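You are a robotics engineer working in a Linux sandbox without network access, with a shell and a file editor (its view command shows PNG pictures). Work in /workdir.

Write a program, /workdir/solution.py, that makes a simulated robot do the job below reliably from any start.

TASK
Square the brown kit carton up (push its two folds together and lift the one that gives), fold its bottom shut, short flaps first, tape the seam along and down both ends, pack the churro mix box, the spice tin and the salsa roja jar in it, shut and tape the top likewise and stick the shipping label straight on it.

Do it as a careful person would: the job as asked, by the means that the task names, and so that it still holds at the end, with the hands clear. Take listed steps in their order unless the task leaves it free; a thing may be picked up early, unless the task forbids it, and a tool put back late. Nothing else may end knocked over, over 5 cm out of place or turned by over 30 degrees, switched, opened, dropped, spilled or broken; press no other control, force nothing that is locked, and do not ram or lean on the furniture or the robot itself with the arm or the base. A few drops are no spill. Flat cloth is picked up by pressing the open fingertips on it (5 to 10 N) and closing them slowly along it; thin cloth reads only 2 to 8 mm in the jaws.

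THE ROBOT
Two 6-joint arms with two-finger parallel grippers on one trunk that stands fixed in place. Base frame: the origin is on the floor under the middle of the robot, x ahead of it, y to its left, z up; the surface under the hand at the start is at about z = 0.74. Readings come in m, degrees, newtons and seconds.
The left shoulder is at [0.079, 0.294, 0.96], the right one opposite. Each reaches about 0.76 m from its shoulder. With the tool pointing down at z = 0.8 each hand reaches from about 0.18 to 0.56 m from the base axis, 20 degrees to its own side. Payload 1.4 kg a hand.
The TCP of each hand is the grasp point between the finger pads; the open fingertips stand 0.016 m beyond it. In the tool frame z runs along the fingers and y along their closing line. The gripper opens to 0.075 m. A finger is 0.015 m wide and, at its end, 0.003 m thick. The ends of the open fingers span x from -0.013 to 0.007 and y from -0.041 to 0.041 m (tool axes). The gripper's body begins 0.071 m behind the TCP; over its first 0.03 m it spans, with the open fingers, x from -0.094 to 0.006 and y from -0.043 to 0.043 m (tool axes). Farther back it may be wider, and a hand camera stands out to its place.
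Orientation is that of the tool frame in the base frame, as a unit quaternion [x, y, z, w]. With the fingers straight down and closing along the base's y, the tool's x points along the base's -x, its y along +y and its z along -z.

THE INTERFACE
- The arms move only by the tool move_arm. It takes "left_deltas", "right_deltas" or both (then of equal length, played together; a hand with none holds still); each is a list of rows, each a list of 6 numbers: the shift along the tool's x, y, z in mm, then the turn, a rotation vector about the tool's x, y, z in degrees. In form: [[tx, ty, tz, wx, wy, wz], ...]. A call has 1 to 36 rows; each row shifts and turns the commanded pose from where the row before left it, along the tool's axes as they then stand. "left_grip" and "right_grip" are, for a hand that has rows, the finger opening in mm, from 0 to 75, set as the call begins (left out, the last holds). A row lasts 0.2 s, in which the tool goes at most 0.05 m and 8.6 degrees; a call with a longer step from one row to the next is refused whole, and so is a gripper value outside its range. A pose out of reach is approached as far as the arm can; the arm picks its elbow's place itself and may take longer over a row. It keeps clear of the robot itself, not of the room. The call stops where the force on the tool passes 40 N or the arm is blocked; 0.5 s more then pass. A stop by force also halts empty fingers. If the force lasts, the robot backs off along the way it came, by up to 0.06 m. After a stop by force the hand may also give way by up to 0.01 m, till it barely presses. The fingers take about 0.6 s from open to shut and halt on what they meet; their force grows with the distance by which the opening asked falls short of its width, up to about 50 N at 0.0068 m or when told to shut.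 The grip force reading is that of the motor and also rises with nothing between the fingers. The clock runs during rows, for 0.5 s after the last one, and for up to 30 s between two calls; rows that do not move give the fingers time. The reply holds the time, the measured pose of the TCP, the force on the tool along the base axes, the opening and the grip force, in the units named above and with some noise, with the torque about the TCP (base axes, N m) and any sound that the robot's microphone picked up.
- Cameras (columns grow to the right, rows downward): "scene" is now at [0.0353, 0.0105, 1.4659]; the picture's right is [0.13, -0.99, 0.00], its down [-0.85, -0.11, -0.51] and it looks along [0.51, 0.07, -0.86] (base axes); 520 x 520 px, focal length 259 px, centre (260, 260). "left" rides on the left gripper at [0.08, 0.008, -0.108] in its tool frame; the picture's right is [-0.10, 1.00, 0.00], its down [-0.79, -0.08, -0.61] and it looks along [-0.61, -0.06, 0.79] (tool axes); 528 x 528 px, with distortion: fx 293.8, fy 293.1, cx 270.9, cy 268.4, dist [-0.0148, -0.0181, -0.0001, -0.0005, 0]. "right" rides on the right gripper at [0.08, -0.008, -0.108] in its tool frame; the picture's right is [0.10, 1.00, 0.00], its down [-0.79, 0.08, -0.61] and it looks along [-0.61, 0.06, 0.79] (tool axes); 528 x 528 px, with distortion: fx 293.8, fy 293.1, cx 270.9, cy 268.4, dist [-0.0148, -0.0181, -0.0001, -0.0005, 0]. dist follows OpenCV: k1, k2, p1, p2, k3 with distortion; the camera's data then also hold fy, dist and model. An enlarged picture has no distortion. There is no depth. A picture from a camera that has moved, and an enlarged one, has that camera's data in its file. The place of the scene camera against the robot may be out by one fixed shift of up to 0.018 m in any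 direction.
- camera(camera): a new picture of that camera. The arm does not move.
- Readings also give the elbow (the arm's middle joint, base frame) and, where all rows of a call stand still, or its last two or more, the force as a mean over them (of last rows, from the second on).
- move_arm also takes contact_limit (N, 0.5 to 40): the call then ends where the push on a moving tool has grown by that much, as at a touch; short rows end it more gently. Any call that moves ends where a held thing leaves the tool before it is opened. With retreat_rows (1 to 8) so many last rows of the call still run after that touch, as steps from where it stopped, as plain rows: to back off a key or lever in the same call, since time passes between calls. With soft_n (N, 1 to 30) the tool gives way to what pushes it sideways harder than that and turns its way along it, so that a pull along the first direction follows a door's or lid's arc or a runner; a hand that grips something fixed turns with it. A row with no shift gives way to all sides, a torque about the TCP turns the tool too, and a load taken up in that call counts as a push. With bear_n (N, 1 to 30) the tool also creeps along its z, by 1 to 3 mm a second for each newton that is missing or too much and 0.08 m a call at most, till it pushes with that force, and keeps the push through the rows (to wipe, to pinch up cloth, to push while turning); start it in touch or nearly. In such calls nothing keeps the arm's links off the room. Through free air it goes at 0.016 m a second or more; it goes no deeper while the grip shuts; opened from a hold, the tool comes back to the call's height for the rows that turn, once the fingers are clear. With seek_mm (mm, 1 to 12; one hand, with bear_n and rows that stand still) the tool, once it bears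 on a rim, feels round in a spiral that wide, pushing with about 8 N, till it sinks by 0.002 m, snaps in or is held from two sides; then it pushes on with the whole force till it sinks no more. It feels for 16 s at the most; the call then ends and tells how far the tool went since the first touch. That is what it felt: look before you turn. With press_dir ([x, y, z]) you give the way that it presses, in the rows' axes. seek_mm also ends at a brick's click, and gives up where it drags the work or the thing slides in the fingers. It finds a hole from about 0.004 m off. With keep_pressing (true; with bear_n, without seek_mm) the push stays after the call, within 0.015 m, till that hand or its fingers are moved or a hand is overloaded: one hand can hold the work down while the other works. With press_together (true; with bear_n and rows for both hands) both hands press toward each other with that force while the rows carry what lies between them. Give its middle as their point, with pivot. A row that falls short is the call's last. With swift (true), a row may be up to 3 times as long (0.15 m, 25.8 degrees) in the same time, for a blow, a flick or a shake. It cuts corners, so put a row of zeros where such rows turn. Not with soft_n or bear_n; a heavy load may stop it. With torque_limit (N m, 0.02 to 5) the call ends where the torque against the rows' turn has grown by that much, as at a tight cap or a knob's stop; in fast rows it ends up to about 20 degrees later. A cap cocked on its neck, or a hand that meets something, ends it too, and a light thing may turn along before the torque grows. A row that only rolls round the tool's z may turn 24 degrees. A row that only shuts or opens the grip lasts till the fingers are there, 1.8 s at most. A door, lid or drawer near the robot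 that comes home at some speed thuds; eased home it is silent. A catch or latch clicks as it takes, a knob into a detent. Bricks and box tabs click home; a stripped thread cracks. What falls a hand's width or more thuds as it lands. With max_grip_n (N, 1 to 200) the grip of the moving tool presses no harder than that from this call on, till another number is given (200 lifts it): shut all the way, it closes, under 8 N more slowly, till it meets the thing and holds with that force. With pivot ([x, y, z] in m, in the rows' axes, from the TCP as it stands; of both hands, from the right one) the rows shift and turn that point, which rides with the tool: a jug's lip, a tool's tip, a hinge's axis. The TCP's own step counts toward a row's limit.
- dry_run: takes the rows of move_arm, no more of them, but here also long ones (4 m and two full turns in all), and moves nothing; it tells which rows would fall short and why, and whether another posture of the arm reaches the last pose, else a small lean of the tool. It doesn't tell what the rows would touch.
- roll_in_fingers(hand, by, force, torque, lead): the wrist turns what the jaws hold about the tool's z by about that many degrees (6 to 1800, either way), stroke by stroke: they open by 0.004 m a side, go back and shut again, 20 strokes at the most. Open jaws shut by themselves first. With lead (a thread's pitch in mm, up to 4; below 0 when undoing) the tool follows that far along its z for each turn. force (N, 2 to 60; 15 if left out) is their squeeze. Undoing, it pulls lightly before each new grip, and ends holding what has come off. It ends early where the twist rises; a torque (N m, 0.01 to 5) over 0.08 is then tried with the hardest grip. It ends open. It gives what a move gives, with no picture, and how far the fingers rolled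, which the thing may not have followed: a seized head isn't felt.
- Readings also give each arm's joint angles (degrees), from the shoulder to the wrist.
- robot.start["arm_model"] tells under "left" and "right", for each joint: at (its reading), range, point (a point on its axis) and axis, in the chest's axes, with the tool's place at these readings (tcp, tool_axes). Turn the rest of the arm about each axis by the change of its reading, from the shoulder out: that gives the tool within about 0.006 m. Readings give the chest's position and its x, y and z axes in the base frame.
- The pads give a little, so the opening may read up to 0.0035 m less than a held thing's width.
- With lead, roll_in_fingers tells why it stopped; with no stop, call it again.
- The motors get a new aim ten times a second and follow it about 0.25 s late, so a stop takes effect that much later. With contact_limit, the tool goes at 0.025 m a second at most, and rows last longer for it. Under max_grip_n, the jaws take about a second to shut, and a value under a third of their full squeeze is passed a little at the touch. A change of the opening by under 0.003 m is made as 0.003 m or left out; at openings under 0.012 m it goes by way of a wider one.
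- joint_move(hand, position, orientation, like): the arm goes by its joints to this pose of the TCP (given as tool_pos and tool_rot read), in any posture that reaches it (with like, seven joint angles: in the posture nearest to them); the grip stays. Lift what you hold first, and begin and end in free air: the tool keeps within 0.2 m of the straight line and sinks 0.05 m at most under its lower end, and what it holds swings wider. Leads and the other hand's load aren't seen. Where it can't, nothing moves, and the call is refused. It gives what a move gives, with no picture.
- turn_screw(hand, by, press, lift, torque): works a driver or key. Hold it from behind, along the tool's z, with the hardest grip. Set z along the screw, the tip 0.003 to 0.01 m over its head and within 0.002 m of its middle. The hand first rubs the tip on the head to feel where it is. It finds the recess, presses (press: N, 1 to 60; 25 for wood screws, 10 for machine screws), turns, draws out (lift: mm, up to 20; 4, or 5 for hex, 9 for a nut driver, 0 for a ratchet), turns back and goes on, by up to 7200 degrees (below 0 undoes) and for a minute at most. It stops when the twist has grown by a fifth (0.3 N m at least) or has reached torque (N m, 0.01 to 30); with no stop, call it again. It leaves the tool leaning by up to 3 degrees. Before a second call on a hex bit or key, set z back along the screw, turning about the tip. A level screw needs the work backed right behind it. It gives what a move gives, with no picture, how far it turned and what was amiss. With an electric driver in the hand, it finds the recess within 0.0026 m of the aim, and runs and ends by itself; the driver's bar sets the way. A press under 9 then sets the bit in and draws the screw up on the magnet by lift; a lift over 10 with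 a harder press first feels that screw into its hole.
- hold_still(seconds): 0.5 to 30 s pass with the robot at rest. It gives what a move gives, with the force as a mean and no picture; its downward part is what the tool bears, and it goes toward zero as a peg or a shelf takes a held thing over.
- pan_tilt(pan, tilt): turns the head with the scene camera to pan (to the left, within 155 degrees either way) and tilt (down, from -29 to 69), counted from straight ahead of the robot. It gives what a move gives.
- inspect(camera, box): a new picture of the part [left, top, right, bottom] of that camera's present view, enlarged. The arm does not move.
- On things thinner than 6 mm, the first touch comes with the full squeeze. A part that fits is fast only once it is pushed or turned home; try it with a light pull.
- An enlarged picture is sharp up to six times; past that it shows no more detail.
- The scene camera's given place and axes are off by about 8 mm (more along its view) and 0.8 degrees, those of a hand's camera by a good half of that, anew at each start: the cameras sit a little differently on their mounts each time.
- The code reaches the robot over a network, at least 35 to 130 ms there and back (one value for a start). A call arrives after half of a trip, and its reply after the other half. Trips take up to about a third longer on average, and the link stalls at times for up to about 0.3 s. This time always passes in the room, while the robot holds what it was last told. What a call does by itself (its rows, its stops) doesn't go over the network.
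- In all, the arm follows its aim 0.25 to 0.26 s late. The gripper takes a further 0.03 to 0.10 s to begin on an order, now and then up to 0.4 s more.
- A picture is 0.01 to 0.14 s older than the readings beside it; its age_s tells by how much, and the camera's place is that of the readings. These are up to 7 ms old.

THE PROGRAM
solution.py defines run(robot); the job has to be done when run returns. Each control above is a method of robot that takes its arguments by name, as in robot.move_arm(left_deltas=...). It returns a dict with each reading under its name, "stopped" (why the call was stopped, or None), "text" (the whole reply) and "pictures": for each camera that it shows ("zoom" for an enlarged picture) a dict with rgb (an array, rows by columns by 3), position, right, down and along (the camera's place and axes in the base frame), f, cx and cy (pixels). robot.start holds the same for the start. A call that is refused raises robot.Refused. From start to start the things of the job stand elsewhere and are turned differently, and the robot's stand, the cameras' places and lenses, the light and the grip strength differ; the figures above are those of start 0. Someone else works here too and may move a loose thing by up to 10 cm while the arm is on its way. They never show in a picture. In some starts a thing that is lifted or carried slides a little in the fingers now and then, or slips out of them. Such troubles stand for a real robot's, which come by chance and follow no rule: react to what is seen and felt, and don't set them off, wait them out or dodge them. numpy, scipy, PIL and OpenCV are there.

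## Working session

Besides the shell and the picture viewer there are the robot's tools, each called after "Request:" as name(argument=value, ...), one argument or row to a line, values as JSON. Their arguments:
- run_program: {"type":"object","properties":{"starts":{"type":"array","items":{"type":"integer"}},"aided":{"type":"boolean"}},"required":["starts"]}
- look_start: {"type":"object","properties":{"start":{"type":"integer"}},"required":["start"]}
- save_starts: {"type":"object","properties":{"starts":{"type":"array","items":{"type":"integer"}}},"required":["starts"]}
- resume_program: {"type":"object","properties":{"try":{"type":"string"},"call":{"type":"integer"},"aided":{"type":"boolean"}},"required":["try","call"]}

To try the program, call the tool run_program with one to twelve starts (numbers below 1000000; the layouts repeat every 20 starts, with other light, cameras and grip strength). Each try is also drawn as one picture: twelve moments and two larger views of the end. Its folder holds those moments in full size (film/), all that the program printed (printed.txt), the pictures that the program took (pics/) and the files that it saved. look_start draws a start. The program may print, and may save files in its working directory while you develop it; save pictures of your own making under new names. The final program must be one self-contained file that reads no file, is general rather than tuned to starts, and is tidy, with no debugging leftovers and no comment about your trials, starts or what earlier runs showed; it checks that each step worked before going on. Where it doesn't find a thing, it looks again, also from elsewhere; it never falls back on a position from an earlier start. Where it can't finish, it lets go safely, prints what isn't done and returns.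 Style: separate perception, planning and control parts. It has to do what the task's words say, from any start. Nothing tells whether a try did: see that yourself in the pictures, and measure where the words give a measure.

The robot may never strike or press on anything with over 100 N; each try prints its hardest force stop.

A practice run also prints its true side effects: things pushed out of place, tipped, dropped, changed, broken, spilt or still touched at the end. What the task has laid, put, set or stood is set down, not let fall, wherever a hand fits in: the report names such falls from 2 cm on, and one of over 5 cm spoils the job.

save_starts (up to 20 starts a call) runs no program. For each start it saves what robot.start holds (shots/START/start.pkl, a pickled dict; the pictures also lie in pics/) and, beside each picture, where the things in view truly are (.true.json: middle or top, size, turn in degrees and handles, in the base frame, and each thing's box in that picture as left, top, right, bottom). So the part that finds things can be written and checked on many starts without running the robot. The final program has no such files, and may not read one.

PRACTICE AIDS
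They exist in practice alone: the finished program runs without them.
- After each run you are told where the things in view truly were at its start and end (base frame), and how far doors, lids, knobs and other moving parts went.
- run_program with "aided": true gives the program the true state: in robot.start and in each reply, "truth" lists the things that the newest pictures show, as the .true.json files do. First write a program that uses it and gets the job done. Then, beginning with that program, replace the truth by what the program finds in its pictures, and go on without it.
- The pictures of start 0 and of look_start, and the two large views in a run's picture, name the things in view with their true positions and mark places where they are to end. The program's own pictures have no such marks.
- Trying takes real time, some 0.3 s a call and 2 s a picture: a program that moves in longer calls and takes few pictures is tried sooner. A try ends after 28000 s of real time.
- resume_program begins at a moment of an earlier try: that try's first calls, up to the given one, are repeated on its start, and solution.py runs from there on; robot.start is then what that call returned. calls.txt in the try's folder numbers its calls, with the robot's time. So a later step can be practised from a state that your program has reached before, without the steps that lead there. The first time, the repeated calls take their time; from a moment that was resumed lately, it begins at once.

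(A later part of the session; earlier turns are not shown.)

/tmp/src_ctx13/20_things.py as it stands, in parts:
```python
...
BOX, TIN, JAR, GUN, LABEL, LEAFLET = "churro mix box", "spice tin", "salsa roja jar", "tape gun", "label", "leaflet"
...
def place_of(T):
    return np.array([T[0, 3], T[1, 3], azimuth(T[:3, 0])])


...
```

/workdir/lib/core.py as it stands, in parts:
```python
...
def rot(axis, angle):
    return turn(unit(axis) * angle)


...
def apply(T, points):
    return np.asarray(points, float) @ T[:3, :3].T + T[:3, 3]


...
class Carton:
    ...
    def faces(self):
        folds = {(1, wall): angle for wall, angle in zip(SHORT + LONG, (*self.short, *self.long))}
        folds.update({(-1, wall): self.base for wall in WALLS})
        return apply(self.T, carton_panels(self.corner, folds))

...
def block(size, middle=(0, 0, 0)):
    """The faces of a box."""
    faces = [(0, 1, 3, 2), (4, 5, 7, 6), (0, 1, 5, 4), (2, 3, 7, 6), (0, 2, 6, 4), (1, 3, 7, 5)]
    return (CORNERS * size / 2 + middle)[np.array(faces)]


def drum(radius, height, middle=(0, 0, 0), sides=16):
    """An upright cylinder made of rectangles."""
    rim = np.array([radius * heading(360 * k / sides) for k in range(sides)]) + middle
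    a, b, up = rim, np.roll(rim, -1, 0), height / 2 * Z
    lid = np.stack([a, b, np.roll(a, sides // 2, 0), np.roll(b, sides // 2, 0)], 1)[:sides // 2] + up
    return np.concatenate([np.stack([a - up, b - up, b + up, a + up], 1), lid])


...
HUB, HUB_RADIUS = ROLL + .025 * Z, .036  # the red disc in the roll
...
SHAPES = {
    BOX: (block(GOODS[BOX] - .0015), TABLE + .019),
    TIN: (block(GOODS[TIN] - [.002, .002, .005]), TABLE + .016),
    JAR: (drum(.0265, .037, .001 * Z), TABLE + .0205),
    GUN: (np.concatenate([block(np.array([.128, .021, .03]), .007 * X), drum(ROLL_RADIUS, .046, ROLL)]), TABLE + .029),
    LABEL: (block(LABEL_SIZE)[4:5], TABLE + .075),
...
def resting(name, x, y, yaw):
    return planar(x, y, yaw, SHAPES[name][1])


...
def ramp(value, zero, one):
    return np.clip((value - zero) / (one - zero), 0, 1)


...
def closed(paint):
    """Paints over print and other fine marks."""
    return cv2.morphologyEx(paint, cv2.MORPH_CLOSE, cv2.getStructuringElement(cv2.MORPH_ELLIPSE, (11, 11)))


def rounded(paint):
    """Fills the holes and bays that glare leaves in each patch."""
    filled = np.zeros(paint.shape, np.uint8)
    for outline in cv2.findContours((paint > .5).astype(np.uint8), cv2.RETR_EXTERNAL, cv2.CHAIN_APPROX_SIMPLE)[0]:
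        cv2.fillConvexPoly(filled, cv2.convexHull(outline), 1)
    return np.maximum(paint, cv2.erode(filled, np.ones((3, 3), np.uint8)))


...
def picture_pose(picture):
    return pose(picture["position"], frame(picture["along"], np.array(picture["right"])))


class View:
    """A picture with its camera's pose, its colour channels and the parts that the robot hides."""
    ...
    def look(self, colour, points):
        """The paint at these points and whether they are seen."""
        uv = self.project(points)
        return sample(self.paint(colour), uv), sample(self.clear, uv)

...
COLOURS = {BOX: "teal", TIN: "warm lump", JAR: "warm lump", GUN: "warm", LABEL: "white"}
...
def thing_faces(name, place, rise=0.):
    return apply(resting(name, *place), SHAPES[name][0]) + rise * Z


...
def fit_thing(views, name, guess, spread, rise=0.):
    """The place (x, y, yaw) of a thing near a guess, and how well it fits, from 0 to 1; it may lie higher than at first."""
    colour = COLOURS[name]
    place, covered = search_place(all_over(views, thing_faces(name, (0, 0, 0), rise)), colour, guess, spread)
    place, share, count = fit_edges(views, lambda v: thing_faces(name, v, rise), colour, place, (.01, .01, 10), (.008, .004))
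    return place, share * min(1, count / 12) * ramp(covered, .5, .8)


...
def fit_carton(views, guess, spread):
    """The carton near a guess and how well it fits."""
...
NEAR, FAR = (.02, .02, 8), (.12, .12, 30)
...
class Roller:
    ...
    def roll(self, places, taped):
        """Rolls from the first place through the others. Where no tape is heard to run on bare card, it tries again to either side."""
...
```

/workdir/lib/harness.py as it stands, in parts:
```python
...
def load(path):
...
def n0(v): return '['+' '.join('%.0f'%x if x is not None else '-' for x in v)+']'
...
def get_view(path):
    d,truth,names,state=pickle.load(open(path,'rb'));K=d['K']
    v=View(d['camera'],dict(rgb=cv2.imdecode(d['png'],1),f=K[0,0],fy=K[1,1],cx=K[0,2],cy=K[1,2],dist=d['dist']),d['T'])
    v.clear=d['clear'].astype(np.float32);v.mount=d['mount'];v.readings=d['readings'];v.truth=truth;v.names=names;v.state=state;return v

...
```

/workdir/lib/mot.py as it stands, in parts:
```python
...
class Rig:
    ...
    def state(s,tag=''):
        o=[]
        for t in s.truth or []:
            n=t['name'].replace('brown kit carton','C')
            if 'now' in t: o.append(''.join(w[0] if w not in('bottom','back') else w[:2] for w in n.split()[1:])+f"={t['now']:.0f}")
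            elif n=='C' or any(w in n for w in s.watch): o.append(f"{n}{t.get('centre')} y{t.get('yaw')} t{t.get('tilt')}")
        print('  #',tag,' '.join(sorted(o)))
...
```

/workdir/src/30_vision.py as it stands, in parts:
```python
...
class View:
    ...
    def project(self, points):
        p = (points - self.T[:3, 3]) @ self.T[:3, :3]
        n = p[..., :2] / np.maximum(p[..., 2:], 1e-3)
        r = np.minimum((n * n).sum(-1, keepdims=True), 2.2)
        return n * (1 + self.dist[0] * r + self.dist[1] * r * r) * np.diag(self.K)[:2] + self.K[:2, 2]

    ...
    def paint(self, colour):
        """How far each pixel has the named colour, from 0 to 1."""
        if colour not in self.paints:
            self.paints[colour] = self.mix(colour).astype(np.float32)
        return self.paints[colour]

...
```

```bash
cd /workdir; sed -n 175,299p src/30_vision.py | sed -n 1,60p; sed -n 1,62p src/20_things.py; cat > dev/vg.py <<'E'
"""gun confirm views: python dev/vg.py run:start:n ... -> m.png (green truth, red fit)"""
import sys;sys.path.insert(0,'/workdir/lib')
from harness import *
def draw(im,v,faces,col):
    for f in faces:
        uv=v.project(np.linspace(f,np.roll(f,-1,0),5).transpose(1,0,2).reshape(-1,3));cv2.polylines(im,[uv.astype(np.int32)],True,col,1)
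ims=[]
for a in sys.argv[1:]:
    r,s,n=a.split(':');v=get_view(f'/workdir/runs/{int(r):03d}_start{s}/view_{int(n):03d}.pkl');im=v.rgb[...,::-1].copy()
    t=v.truth['red tape gun'];p=np.array([*t['handles'][0][:2],t['yaw']])
    place,fit=fit_thing([v],GUN,place_of(v.state[1][GUN]),(.012,.012,8));print(a,v.names,n0((place_of(v.state[1][GUN])-p)*[1e3,1e3,1]),n0((place-p)*[1e3,1e3,1]),'%.2f'%fit)
    draw(im,v,thing_faces(GUN,p),(0,255,0));draw(im,v,thing_faces(GUN,place),(0,0,255));im[v.clear<.5]//=2
    ims.append(im)
cv2.imwrite('/workdir/m.png',np.hstack(ims))
E
python dev/vg.py 55:14:270 55:17:191
```

```text
            flush = np.abs(unit(outside - eye) * np.minimum(beyond, 9)[:, None] * np.linalg.norm(outside - eye, axis=1)[:, None]
                           + eye - points)
            usable &= (flush * np.abs(np.cross(along, inward))).sum(1) > .001
        else:
            usable &= np.isinf(beyond)
        self.found, strength = self.search(uv, tangent, colour, reach * np.maximum(scale, 500))
        usable &= strength >= 0
        self.expected = usable.sum()
        keep = usable & (strength > .12)
        for name in ("first", "second", "share", "normal", "found"):
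            setattr(self, name, getattr(self, name)[keep])
        self.scale = np.minimum(scale[keep], 1000) / scale[keep]

    def points(self, faces):
        corners = faces.reshape(-1, 3)
        return corners[self.first] * (1 - self.share) + corners[self.second] * self.share

    def search(self, uv, tangent, colour, reach):
        """Along each normal, the step away from the face's own colour; its strength is -1 where unseen."""
        span = int(min(reach.max(), 30)) + 4
        steps = np.arange(-span, span + 1.)
        line = uv[:, None] + steps[:, None] * self.normal[:, None]
        profile = np.mean([sample(self.view.channels(colour), line + k * tangent[:, None]) for k in (-2, 0, 2)], 0)
        slope = np.zeros(line.shape[:2])
        slope[:, 1:-1] = np.linalg.norm(profile[:, 2:] - profile[:, :-2], axis=-1) / 2
        own = sample(self.view.paint("brown" if colour == "card" else colour), line - 3 * self.normal[:, None])
        peak = (slope >= np.roll(slope, 1, 1)) & (slope >= np.roll(slope, -1, 1)) & (own > .6)
        if colour == "card":
            inner = np.median([np.roll(profile, k, 1) for k in (5, 7, 9)], 0)
            change = np.linalg.norm(np.roll(profile, -1, 1) - inner, axis=-1)
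            peak &= change > np.linalg.norm(np.roll(profile, 2, 1) - inner, axis=-1) + .2
        clear = sample(self.view.clear, line)
        near = np.abs(steps) <= reach[:, None]
        score = np.minimum(slope, .4) * peak * near * clear * np.exp(-(steps / reach[:, None]) ** 2)
        rows, k = np.arange(len(uv)), np.clip(score.argmax(1), 1, 2 * span - 1)
        before, at, after = slope[rows, k - 1], slope[rows, k], slope[rows, k + 1]
        offset = steps[k] + np.clip((before - after) / (2 * (before - 2 * at + after) - 1e-9), -.5, .5)
        strength = np.where(clear[:, span - 3:span + 4].min(1) > .5, at * (score[rows, k] > 0), -1)
        return uv + offset[:, None] * self.normal, strength

    def misfit(self, faces):
        """About the millimetres by which each place lies off the model's edge."""
        return ((self.view.project(self.points(faces)) - self.found) * self.normal).sum(1) * self.scale


def fit_edges(views, model, colour, start, spread, reaches=(.012, .007, .004)):
    """Fits model(values) -> faces to the views; gives the values, the share of edges met and their count."""
    values, spread = np.array(start, float), np.array(spread, float)
    for reach in reaches:
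        edges = [Edges(view, model(values), colour, reach) for view in views]

        def misfit(v):
            faces = model(v)
            return np.concatenate([e.misfit(faces) for e in edges] + [(v - start) / spread])

        values = least_squares(misfit, values, x_scale=spread, loss="cauchy", f_scale=250 * reach, max_nfev=12).x
    met = (np.abs(misfit(values)[:-len(values)]) < 2).sum()
    return values, met / max(1, sum(e.expected for e in edges)), met




# ======================================================================================
# The things of the job
# ======================================================================================

TABLE = .74

# Carton frame: origin in the middle, x along the seam, y toward the top flaps, z toward the back wall.
LENGTH, BREADTH, BOARD, FLAP = .22, .15, .0037, .075
LONG_HINGE, SHORT_HINGE = .0507, .047
END = LENGTH / 2 + BOARD
FLANK = BREADTH / 2 + BOARD
LID = LONG_HINGE + BOARD
WALLS = "front", "right", "back", "left"


def carton_panels(corner=90., folds=None):
    """Outer faces (n, 4, 3) of the four walls, then the flaps; folds maps (end, wall) to a flap's angle."""
    slant = BREADTH / 2 * np.array([cos(corner), 0, sin(corner)])
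    posts = [-LENGTH / 2 * X - slant, LENGTH / 2 * X - slant, LENGTH / 2 * X + slant, -LENGTH / 2 * X + slant]
    walls, flaps = [], []
    for k, wall in enumerate(WALLS):
        along = unit(posts[(k + 1) % 4] - posts[k])
        out = np.cross(Y, along)
        a, b = posts[k], posts[(k + 1) % 4]
        hinge = (SHORT_HINGE if k % 2 else LONG_HINGE) * Y
        walls.append(np.array([a - hinge, b - hinge, b + hinge, a + hinge]) + BOARD * out)
        a, b = a + .0035 * along, b - .0035 * along
        for end in (-1, 1):
            angle = (folds or {}).get((end, wall), 0)
            reach = FLAP * (end * Y * cos(angle) - out * sin(angle))
            face = BOARD * (out * cos(angle) + end * Y * sin(angle))
            flaps.append(np.array([a, b, b + reach, a + reach]) + end * hinge + face)
    return np.array(walls + flaps)


FLAT = 2.  # the corner angle of the carton as it is delivered
LYING, ON_FLAPS, ON_BOTTOM = "lying", "on its open flaps", "on its shut bottom"
SHORT, LONG = ("left", "right"), ("front", "back")


class Carton:
    """The carton on the table. Lying, its place is that of its front wall; standing, end 1 is whichever is up.

    short and long are the angles of the flaps at end 1, base is that of all flaps at the other end.
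    """

    def __init__(self, place, stance=LYING, corner=90., short=0., long=0., base=0.):
        self.place, self.stance, self.corner = np.array(place, float), stance, corner
        self.short, self.long = np.broadcast_to(short, 2), np.broadcast_to(long, 2)
        self.base = 90. if stance == ON_BOTTOM else base
        self.loose = self.base < 45 and self.long.min() < 45
        self.ground = planar(*place, TABLE)  # x along the seam, to the robot's right
        if stance == LYING:
            self.T = self.ground @ pose(BOARD * Z + BREADTH / 2 * np.array([cos(corner), 0, sin(corner)]))
        else:
            self.T = self.ground @ pose((LID if stance == ON_BOTTOM else LONG_HINGE + FLAP) * Z, rot(X, 90))
        self.lid = planar(*place, self.T[2, 3] + LONG_HINGE)

    def but(self, **changes):
        state = {name: getattr(self, name) for name in ("place", "stance", "corner", "short", "long", "base")}
55:14:270 ['attempt', 'seal', 'take_gun', 'take'] [-4 7 0] [15 16 1] 0.54
55:17:191 ['seal', 'see_carton', 'g', 'sight_carton'] [11 15 0] [-12 -1 -0] 0.74Traceback (most recent call last):
  File "/workdir/dev/vg.py", line 14, in <module>
    cv2.imwrite('/workdir/m.png',np.hstack(ims))
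                                 ~~~~~~~~~^^^^^
    return _nx.concatenate(arrs, 1, dtype=dtype, casting=casting)
           ~~~~~~~~~~~~~~~^^^^^^^^^^^^^^^^^^^^^^^^^^^^^^^^^^^^^^^
ValueError: all the input array dimensions except for the concatenation axis must match exactly, but along dimension 0, the array at index 0 has size 528 and the array at index 1 has size 520
```

View /workdir/m.png

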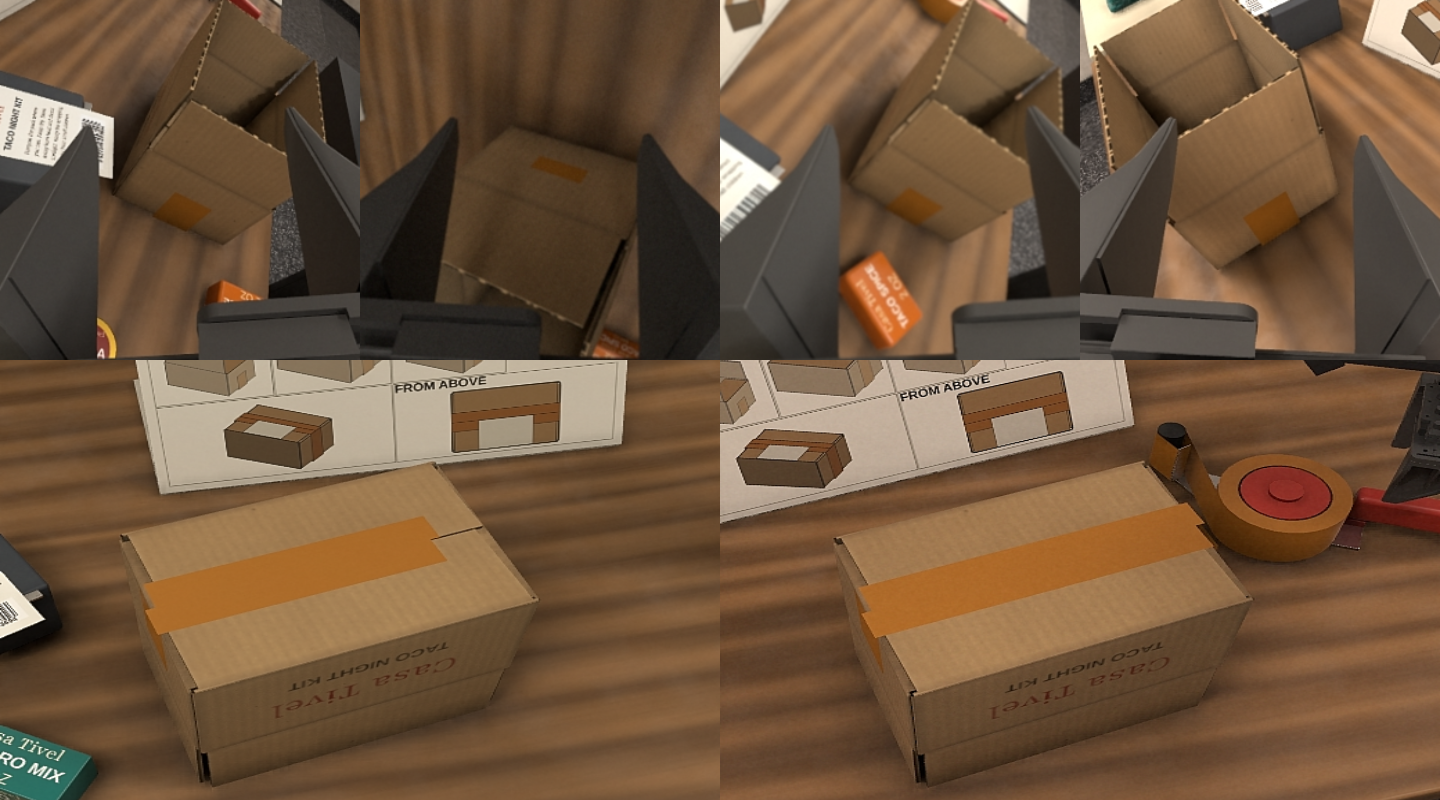

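```bash
cd /workdir; grep "confirm tape" runs/055_start17/log.txt | sed -n 6,8p; python dev/vg.py 55:14:270 55:15:$(grep "confirm tape" runs/055_start15/log.txt | sed -n 4p | sed -E 's/^\[([0-9]+).*/\1/'); sed -n 78,122p src/20_things.py
```

```text
[145 269s]  confirm tape  True [519 -534 45] [9 11 -0]
[190 352s]  confirm tape  True [525 -533 46] [11 15 0]
[273 512s]  confirm tape  True [531 -529 46] [17 19 -0]
55:14:270 ['attempt', 'seal', 'take_gun', 'take'] [-4 7 0] [15 16 1] 0.54
55:15:163 ['attempt', 'seal', 'take_gun', 'take'] [-7 3 1] [1 14 0] 0.53
    return (CORNERS * size / 2 + middle)[np.array(faces)]


def drum(radius, height, middle=(0, 0, 0), sides=16):
    """An upright cylinder made of rectangles."""
    rim = np.array([radius * heading(360 * k / sides) for k in range(sides)]) + middle
    a, b, up = rim, np.roll(rim, -1, 0), height / 2 * Z
    lid = np.stack([a, b, np.roll(a, sides // 2, 0), np.roll(b, sides // 2, 0)], 1)[:sides // 2] + up
    return np.concatenate([np.stack([a - up, b - up, b + up, a + up], 1), lid])


BOX, TIN, JAR, GUN, LABEL, LEAFLET = "churro mix box", "spice tin", "salsa roja jar", "tape gun", "label", "leaflet"
GOODS = {BOX: np.array([.105, .052, .038]), TIN: np.array([.08, .05, .032]), JAR: np.array([.054, .054, .041])}

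# Gun frame: origin in the middle of the handle, x toward the roller, y toward the roll's side.
ROLLER, ROLLER_RADIUS = np.array([.235, -.035, 0]), .012
ROLL, ROLL_RADIUS = np.array([.132, .026, 0]), .055
HUB, HUB_RADIUS = ROLL + .025 * Z, .036  # the red disc in the roll

# Label frame: y along the long side; the end at -y overhangs the feeder.
LABEL_SIZE = np.array([.076, .114, 0])
FEEDER_SIZE, FEEDER_MIDDLE = np.array([.12, .118, .075]), np.array([0, .026, -.0375])

LEAFLET_SIZE, LEAFLET_LEAN = (.42, .3), 15

# What each thing looks like (faces in its own frame), and the height of that frame when it rests.
SHAPES = {
    BOX: (block(GOODS[BOX] - .0015), TABLE + .019),
    TIN: (block(GOODS[TIN] - [.002, .002, .005]), TABLE + .016),
    JAR: (drum(.0265, .037, .001 * Z), TABLE + .0205),
    GUN: (np.concatenate([block(np.array([.128, .021, .03]), .007 * X), drum(ROLL_RADIUS, .046, ROLL)]), TABLE + .029),
    LABEL: (block(LABEL_SIZE)[4:5], TABLE + .075),
}


def resting(name, x, y, yaw):
    return planar(x, y, yaw, SHAPES[name][1])


def place_of(T):
    return np.array([T[0, 3], T[1, 3], azimuth(T[:3, 0])])


def gripped_width(name):
    return (.022 if name == GUN else GOODS[name][1]) - .001
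```

View /workdir/m.png

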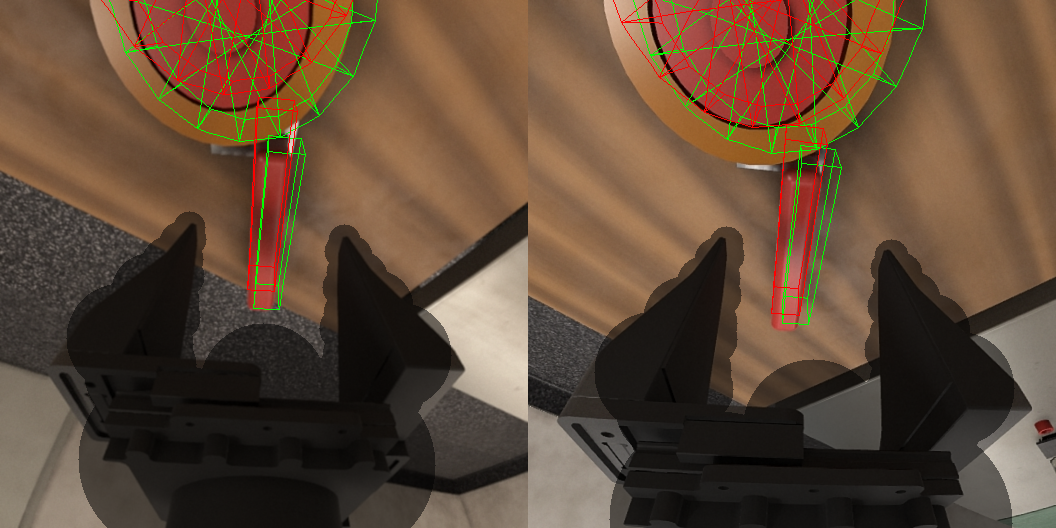

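```bash
cd /workdir; cat src/40_calibration.py | sed -n 28,114p; cat > /tmp/g1.py <<'E'
import sys;sys.path.insert(0,'/workdir/lib')
from harness import *
import core
mix=View.mix
def mix2(self,colour):
    g,b=self.green,self.blue
    if colour=='red2': return closed(ramp(g-.8*b,-.2,-.45)*ramp(g,-.4,-.6))
    if colour=='red3': return rounded(closed(ramp(g-b,-.1,-.35)*ramp(g,-.4,-.6)))
    if colour=='red4': return closed(ramp(g-b,-.1,-.35)*ramp(g,-.4,-.6))
    return mix(self,colour)
View.mix=mix2
A=SHAPES[GUN];B=(np.concatenate([block(np.array([.128,.021,.03]),.007*X),drum(HUB_RADIUS,0,HUB,16)[16:]]),A[1])
V={'A':(A,'warm'),'Br':(B,'red'),'B2':(B,'red2'),'B4':(B,'red4')}
res={k:{'right':[],'scene':[]} for k in V}
for p in sorted(glob.glob('runs/055_start*/view_*.pkl')):
    d,truth,names,state=pickle.load(open(p,'rb'))
    t=truth.get('red tape gun')
    if not t or not state or abs(t['handles'][0][2]-.769)>.004: continue
    if d['camera']=='right' and names[-1] in('take','put') and GUN in state[1] and ('take_gun' in names or 'seal' in names or 'move_gun' in names or 'return_gun' in names): pass
    elif d['camera']=='scene' and 'overview' in names and 'survey' in names: pass
    else: continue
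    v=get_view(p);tp=np.array([*t['handles'][0][:2],t['yaw']])
    if not v.look('red',apply(resting(GUN,*tp),[HUB,0*X]))[1].all() and d['camera']=='scene': continue
    for k,(S,c) in V.items():
        core.SHAPES[GUN]=S;core.COLOURS[GUN]=c
        place,fit=fit_thing([v],GUN,tp+[.004,-.004,2],(.012,.012,8));e=place-tp
        res[k][d['camera']].append([*(e[:2]@rot(Z,tp[2])[:2,:2]*1e3),e[2],fit])
for cam in('right','scene'):
  for k in V:
    r=np.array(res[k][cam]);print(cam,k,len(r),'mean',r.mean(0).round(2),'sd',r.std(0).round(2),'maxu',np.abs(r[:,0]).max().round(),'fit q',np.percentile(r[:,3],[0,5,25]).round(2))
E
python /tmp/g1.py
```

```text
    def camera_pose(self, view):
        T = view.mount @ self.errors[view.camera]
        if view.camera == "scene":
            return T
        return forward(view.camera, view.readings[view.camera] + self.offsets[view.camera]) @ T


def find_fingertips(views):
    """The two pixels at which the open fingers of a hand end, from that hand's views."""
    view, zoom, half = views[0], 4, 26
    tips = []
    for finger in (-1, 1):
        guess = view.project(apply(view.T @ inv(view.mount), SEEN_TIP * [1, finger, 1]))
        u, v = guess.astype(int) - half
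        crops = np.array([w.rgb[v:v + 2 * half, u:u + 2 * half, 0] for w in views], np.float32)
        crops /= np.median(crops[:, :half // 2], axis=(1, 2))[:, None, None]
        crop = cv2.resize(np.percentile(crops, 65, axis=0), None, fx=zoom, fy=zoom, interpolation=cv2.INTER_CUBIC)
        level = (np.percentile(crop, 4) + np.median(crop[:half * zoom // 2])) / 2
        _, labels, stats, _ = cv2.connectedComponentsWithStats((crop < level).astype(np.uint8))
        rows, columns = np.nonzero(labels == 1 + stats[1:, cv2.CC_STAT_AREA].argmax())
        tips.append([u + (columns[rows <= rows.min() + zoom].mean() + .5) / zoom, v + rows.min() / zoom])
    return np.array(tips)


def align_view(view, place):
    """Turns and shifts a view until the flat carton at this place lies on its image."""
    def outline(margin):
        corners = np.array([(-.11 - margin, -.124 - margin, .009), (.258 + margin, -.124 - margin, .009),
                            (.258 + margin, .124 + margin, .009), (-.11 - margin, .124 + margin, .009)])
        ring = np.concatenate([np.linspace(corners[k - 1], corners[k], 12) for k in range(4)])
        return apply(planar(*place, TABLE), ring)

    points = np.concatenate([outline(m) for m in (-.005, -.015, -.035, .005, .015, .035)])
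    signs = np.repeat([1, -1], len(points) // 2)
    eye, random = view.T[:3, 3], np.random.default_rng(0)
    best, spread = np.zeros(3), 8.
    for _ in range(5):
        turns = np.vstack([best, best + random.uniform(-spread, spread, (300, 3))])
        paint, clear = view.look("card", points + np.cross(np.radians(turns)[:, None], points - eye))
        best, spread = turns[((paint - .5) * clear * signs).sum(1).argmax()], spread * .4
    view.T = pose(eye, turn(-best) @ view.T[:3, :3])


def calibrate(views, carton, things):
    """Fits joint offsets, camera poses and the places of all things to the edges in all views."""
    names = list(things)
    models = [(flat_carton_faces, "card")] + [(lambda v, n=n: thing_faces(n, v), COLOURS[n]) for n in names]
    start = np.r_[np.zeros(30), carton, np.ravel([things[n] for n in names])]
    spread = np.r_[Calibration.SPREAD, [.05, .05, 10] * len(models)]
    by_hand = {hand: [view for view in views if view.camera == hand] for hand in HANDS}
    tips = {hand: find_fingertips(by_hand[hand]) for hand in HANDS}
    for view in by_hand[LEFT] + by_hand[RIGHT]:
        align_view(view, carton)

    def set_views(values):
        calibration = Calibration(values[:30])
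        for view in views:
            view.T = calibration.camera_pose(view)
        return calibration, [model(place) for (model, _), place in zip(models, values[30:].reshape(-1, 3))]

    def misfit(values):
        calibration, faces = set_views(values)
        off = []
        for hand, (view, *_) in by_hand.items():
            tool = view.T @ inv(view.mount @ calibration.errors[hand])
            off.append(view.project(apply(tool, SEEN_TIP * [[1, -1, 1], [1, 1, 1]])) - tips[hand])
        return np.concatenate([e.misfit(faces[k]) for k, e in edges]), np.ravel(off)

    def cost(values):
        on_edges, on_tips = misfit(values)
        return np.r_[.15 * softened(on_edges, soft), softened(on_tips, 4), (values - start) / spread]

    values = start.copy()
    for stage, (reach, soft) in enumerate(((.014, 8), (.01, 4), (.014, 6), (.007, 2), (.004, 1.2))):
        places, count = values[30:].reshape(-1, 3), 1 if stage < 2 else len(models)
        if stage == 2:
            for k, name in enumerate(names, 1):
                places[k] = fit_thing(views, name, places[k], (.04, .04, 10))[0]
        edges = [(k, Edges(view, model(places[k]), colour, reach))
                 for k, (model, colour) in enumerate(models[:count]) for view in views]
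        edges = [(k, e) for k, e in edges if len(e.found) > 5]
        values = least_squares(cost, values, x_scale=spread, max_nfev=5).x
        calibration, _ = set_views(values)
    places = values[30:].reshape(-1, 3)
    share = np.mean(np.abs(misfit(values)[0]) < 2)
    return calibration, places[0], dict(zip(names, places[1:])), share
right A 84 mean [-0.01  1.09  0.26  0.68] sd [8.68 4.75 0.92 0.15] maxu 21.0 fit q [0.23 0.41 0.56]
right Br 84 mean [-3.64  1.09  0.31  0.75] sd [7.25 4.72 0.8  0.18] maxu 19.0 fit q [0.21 0.32 0.67]
right B2 84 mean [-4.07  1.13  0.28  0.87] sd [8.44 4.71 0.76 0.11] maxu 36.0 fit q [0.32 0.7  0.86]
right B4 84 mean [-4.07  1.13  0.29  0.87] sd [8.4  4.7  0.76 0.1 ] maxu 35.0 fit q [0.33 0.67 0.86]
scene A 13 mean [ 5.6  -1.16  0.12  0.79] sd [ 9.2  11.32  0.69  0.07] maxu 21.0 fit q [0.61 0.66 0.77]
scene Br 13 mean [ 4.57 -1.11 -0.04  0.92] sd [ 9.11 11.29  0.83  0.04] maxu 17.0 fit q [0.82 0.85 0.88]
scene B2 13 mean [ 4.66 -1.37  0.04  0.9 ] sd [ 9.07 11.32  0.78  0.05] maxu 17.0 fit q [0.81 0.82 0.88]
scene B4 13 mean [ 4.74 -1.4   0.01  0.9 ] sd [ 9.08 11.33  0.78  0.06] maxu 18.0 fit q [0.8  0.8  0.87]
```

```bash
cd /workdir; sed -i 's/res\[k\]\[d\[.camera.\]\].append(\[/res[k][d["camera"]].append([/; s/,e\[2\],fit\])/,e[2],fit,int(re.search(r"start(\\d+)",p).group(1)),int(p[-7:-4])])/' /tmp/g1.py; cat >> /tmp/g1.py <<'E'
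for s in sorted(set(np.array(res['A']['right'])[:,4])):
    print(int(s),*[k+' '+n0(r[r[:,4]==s,0]) for k in('A','B2') for r in [np.array(res[k]['right'])]])
r=np.array(res['B2']['right']);print(r[(np.abs(r[:,0])>22)|(r[:,3]<.65)])
E
python /tmp/g1.py | tail -18
```

```text
scene B2 13 mean [ 4.66 -1.37  0.04  0.9   9.92  5.69] sd [ 9.07 11.32  0.78  0.05  7.52  0.46] maxu 17.0 fit q [0.81 0.82 0.88]
scene B4 13 mean [ 4.74 -1.4   0.01  0.9   9.92  5.69] sd [ 9.08 11.33  0.78  0.06  7.52  0.46] maxu 18.0 fit q [0.8  0.8  0.87]
0 A [7 7 3 4 8 7] B2 [7 8 1 1 8 7]
2 A [1 2 14 17 5 0] B2 [2 4 -8 -7 6 -0]
3 A [-15 -19 10 2 -7 -14] B2 [-13 -15 8 -24 -15 -12]
4 A [4 6 1 2 1 20 2] B2 [4 4 -1 0 0 1 0]
7 A [11 3 11] B2 [-0 5 -8]
11 A [-3 -19 8 -21] B2 [-1 -17 36 -19]
12 A [-1 2 2 2 0] B2 [-1 12 4 9 -3]
14 A [-5 -0 14 -3 -4 14 -3 16 -2 -4 16] B2 [-9 -0 -5 -5 -6 -5 -6 -5 -5 -7 -5]
15 A [-5 -3 11 15 -3 10 -6 -4] B2 [-5 -2 -9 -7 -6 -7 -8 -7]
17 A [-5 -4 -2 -3 -10 -9 11 7 -10 -9 -8 -10 -6 -9 -9 -10 -9 -2 -4] B2 [-4 -2 -1 -2 -12 -10 -9 -11 -12 -10 -10 -12 -10 -10 -11 -12 -11 -1 -3]
18 A [-12 -11 10] B2 [-19 -19 -16]
19 A [2 -2 -3 -3 1 2] B2 [1 -0 -6 -5 1 1]
[[ -0.698  -9.232  -0.621   0.642  11.     89.   ]
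 [ 35.507 -15.228  -1.25    0.323  11.    309.   ]
 [  8.244   1.043  -0.582   0.412   3.    123.   ]
 [-24.347   1.062  -0.677   0.865   3.    170.   ]]
```

```bash
cd /workdir; grep -n "SHAPES\[" src/*.py | cut -c1-150; ls shots | head -30 | tr '\n' ' '; cat > /tmp/p1.py <<'E'
import sys;sys.path.insert(0,'/workdir/lib')
from harness import *
ims=[]
for s in (14,5,0):
    st=pickle.load(open(f'shots/{s}/start.pkl','rb'));p=st['pictures']['scene'];v=View('scene',p,picture_pose(p));im=cv2.resize(v.rgb[...,::-1],None,fx=1.2,fy=1.2)
    im=np.clip(im*1.8,0,255).astype(np.uint8)
    for z,col in((.893,(0,255,0)),):
        for x in (-.1,0,.1,.15,.2):
            uv=v.project(np.array([[x,y,z] for y in np.arange(-.5,.51,.1)]))*1.2;cv2.polylines(im,[uv.astype(np.int32)],False,col,1)
        for y in (-.4,-.3,0,.3,.4):
            uv=v.project(np.array([[x,y,z] for x in (-.1,.2)]))*1.2;cv2.polylines(im,[uv.astype(np.int32)],False,col,1)
    ims.append(im[200:])
cv2.imwrite('m.png',np.hstack(ims))
E
python /tmp/p1.py
```

```text
src/20_things.py:114:    return planar(x, y, yaw, SHAPES[name][1])
src/35_find.py:12:    return apply(resting(name, *place), SHAPES[name][0]) + rise * Z
src/35_find.py:30:    plan = colour_map(views, telltale, SHAPES[name][1]) * allowed(GRID[..., 0], GRID[..., 1])
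src/56_packing.py:51:    outline = np.unique(SHAPES[name][0].reshape(-1, 3).round(4), axis=0)
src/80_job.py:518:            place, fit = fit_thing([view], LABEL, self.carton.place - [0, 0, 90], (.05, .05, 15), lid[2, 3] - SHAPES[LABEL][1])
0 1 10 11 12 13 14 15 16 17 18 19 2 3 4 5 6 7 8 9 
```

View /workdir/m.png

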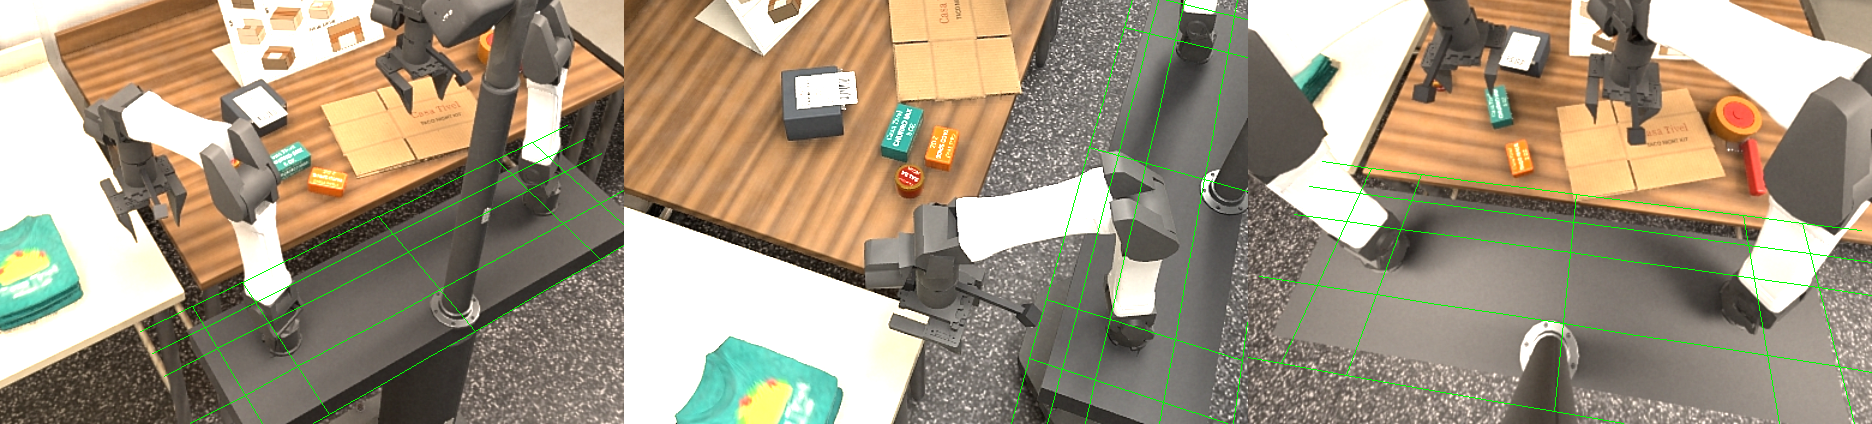

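```bash
cd /workdir; grep " see" runs/055_start17/log.txt | sed -n '/^.36[0-9]/,$p' | head -9 | cut -c1-150; grep " see" runs/055_start4/log.txt | grep -E "^.20[0-9] " | cut -c1-150; cat > dev/vc.py <<'E'
"""carton views: python dev/vc.py run:start:n ... -> m.png (picture with true outline, card paint)"""
import sys;sys.path.insert(0,'/workdir/lib')
from harness import *
def draw(im,v,faces,col):
    for f in faces: cv2.polylines(im,[v.project(f).astype(np.int32)],True,col,1)
ims=[]
for a in sys.argv[1:]:
    r,s,n=a.split(':');v=get_view(f'/workdir/runs/{int(r):03d}_start{s}/view_{int(n):03d}.pkl');im=v.rgb[...,::-1].copy()
    c,fit=fit_carton([v],v.state[0],NEAR);print(a,v.names,'%.2f'%fit)
    P=np.dstack([v.paint('card')*255]*3).astype(np.uint8);P[v.clear<.5]=(80,0,0);draw(P,v,c.faces(),(0,0,255))
    ims.append(np.vstack([cv2.resize(x,(380,380)) for x in (im,P)]))
cv2.imwrite('/workdir/m.png',np.hstack(ims))
E
python dev/vc.py 55:17:408 55:15:438 55:4:438 55:4:205; sed -n '/^def search_place/,$p' src/30_vision.py; grep -n "def around_outline" -A16 src/30_vision.py
```

```text
[206 386s]  see whole/seal 0.55 on its op [428 -154 -88] c91 [90 90 50 50] err [-2 5 1] c88 [90 91 90 91]
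[209 389s]  see whole/recover 0.53 on its op [428 -154 -87] c91 [90 90 50 50] err [-2 5 2] c88 [90 91 90 91]
def search_place(probes, colour, start, spread, rounds=5, count=250):
    """The place near start at which the probes agree best with the colour."""
    random = np.random.default_rng(0)
    best, spread = np.array(start, float), np.array(spread, float)
    for _ in range(rounds):
        places = np.vstack([best, best + random.uniform(-1, 1, (count, 3)) * spread])
        scores = coverage(probes, colour, places)
        best, spread = places[scores.argmax()], spread * .45
    return best, scores.max()


GRID_STEP = .005
GRID = np.stack(np.meshgrid(np.arange(.15, 1., GRID_STEP), np.arange(-1., .65, GRID_STEP), [0.], indexing="ij"), -1)[:, :, 0]


def colour_map(views, colour, height):
    """The colour's share over the room's plan, at this height."""
    looks = [view.look(colour, GRID + height * Z) for view in views]
    return sum(paint * clear for paint, clear in looks) / (sum(clear for _, clear in looks) + .01)


def peaks(plan, size, count):
    """Where patches of about this size stand out most."""
    n = round(size / GRID_STEP) // 2 * 2 + 1
    score = cv2.blur(plan, (n, n)) - cv2.blur(plan, (3 * n, 3 * n))
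    found = []
    for _ in range(count):
        i, j = np.unravel_index(score.argmax(), score.shape)
        if score[i, j] > .08:
            found.append(GRID[i, j, :2])
        cv2.circle(score, (int(j), int(i)), n, -1, -1)
    return found
254:def around_outline(view, faces, place, depths):
255-    """A probe on both sides of the outline of a model that stands at the place."""
256-    eye = view.T[:3, 3]
257-    starts, ends = faces.reshape(-1, 3), np.roll(faces, -1, 1).reshape(-1, 3)
258-    counts = np.maximum(1, np.linalg.norm(ends - starts, axis=1) / .022).astype(int)
259-    share = np.concatenate([(np.arange(n) + .5) / n for n in counts])[:, None]
260-    along = (ends - starts).repeat(counts, 0)
261-    points = starts.repeat(counts, 0) + share * along
262-    across = unit(np.cross(points - eye, along))
263-    on_outline = np.not_equal(*(np.isfinite(nearest_hits(eye, points + side * .005 * across, faces)) for side in (-1, 1)))
264-    points = np.concatenate([(points + side * depth * across)[on_outline] for depth in depths for side in (-1, 1)])
265-    return view, apply(inv(planar(*place, 0)), points), np.isfinite(nearest_hits(eye, points, faces))
266-
267-
268-def search_place(probes, colour, start, spread, rounds=5, count=250):
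269-    """The place near start at which the probes agree best with the colour."""
270-    random = np.random.default_rng(0)Traceback (most recent call last):
  File "/workdir/dev/vc.py", line 8, in <module>
    r,s,n=a.split(':');v=get_view(f'/workdir/runs/{int(r):03d}_start{s}/view_{int(n):03d}.pkl');im=v.rgb[...,::-1].copy()
                         ~~~~~~~~^^^^^^^^^^^^^^^^^^^^^^^^^^^^^^^^^^^^^^^^^^^^^^^^^^^^^^^^^^^^^^
  File "/workdir/lib/harness.py", line 132, in get_view
    d,truth,names,state=pickle.load(open(path,'rb'));K=d['K']
                                    ~~~~^^^^^^^^^^^
FileNotFoundError: [Errno 2] No such file or directory: '/workdir/runs/055_start17/view_408.pkl'
```

View /workdir/m.png

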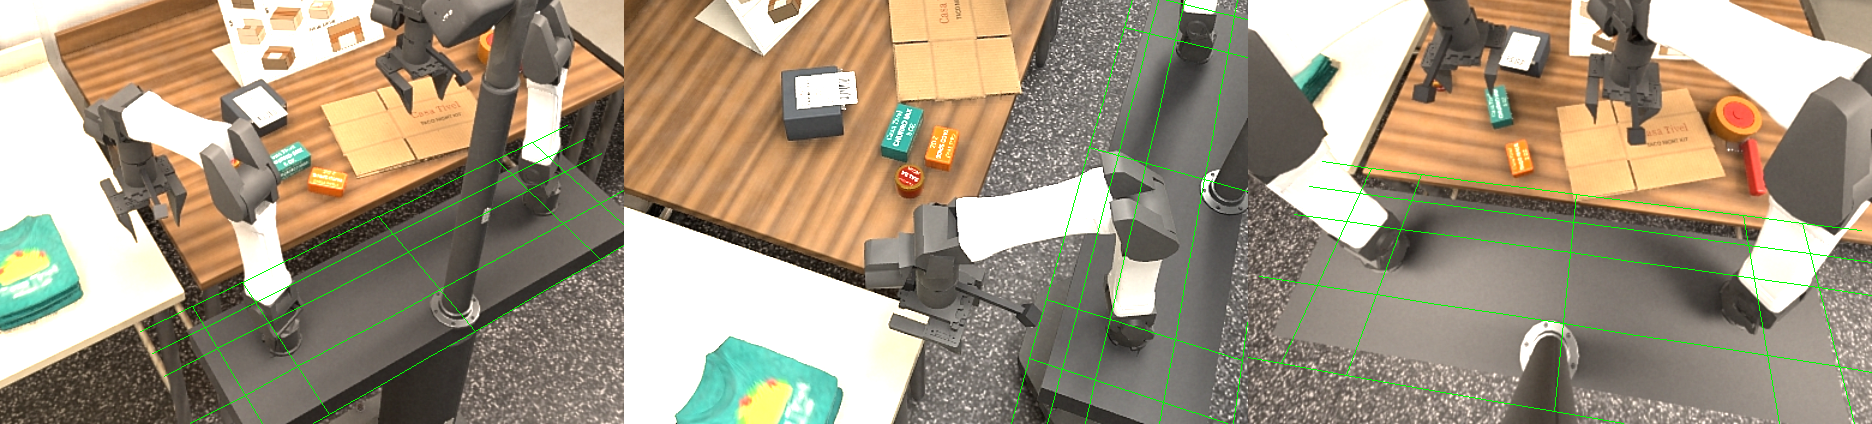

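```bash
cd /workdir; grep -E " see .*(seal|recover)" runs/055_start17/log.txt | tail -12 | head -7 | cut -c1-150; python dev/vc.py 55:17:411 55:15:438 55:4:438 55:4:206
```

```text
[517 891s]  see seal/measure_for_taping 0.21 on its sh [424 -169 -90] c86 [90 90 90 90] err [-6 -5 -2] c88 [90 91 90 92]
[519 894s]  see seal/measure_for_taping 0.22 on its sh [424 -170 -89] c87 [90 90 90 90] err [-6 -6 -1] c88 [90 91 90 92]
[522 897s]  see seal/measure_for_taping 0.35 on its sh [426 -165 -88] c85 [90 90 90 90] err [-4 -1 -0] c88 [90 91 90 92]
[524 899s]  see seal/measure_for_taping 0.46 on its sh [426 -169 -89] c87 [90 90 90 90] err [-4 -5 -1] c88 [90 91 90 92]
[568 976s]  see whole/seal 0.43 on its sh [424 -172 -90] c87 [90 90 50 50] err [-6 -5 -1] c88 [90 90 90 92]
[571 980s]  see whole/recover 0.41 on its sh [424 -172 -90] c87 [90 90 50 50] err [-6 -5 -1] c88 [90 90 90 92]
[582 997s]  see seal/shut_long_flaps 0.47 on its sh [423 -166 -90] c83 [90 90 50 50] err [-7 1 -1] c88 [90 90 90 92]
55:17:411 ['see_carton', 'g', 'sight_carton', 'look_from'] 0.42
55:15:438 ['recover', 'see_carton', 'g', 'sight_carton'] 0.26
55:4:438 ['measure_for_taping', 'see_carton', 'g', 'sight_carton'] 0.39
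55:4:206 ['seal', 'see_carton', 'g', 'sight_carton'] 0.48
```

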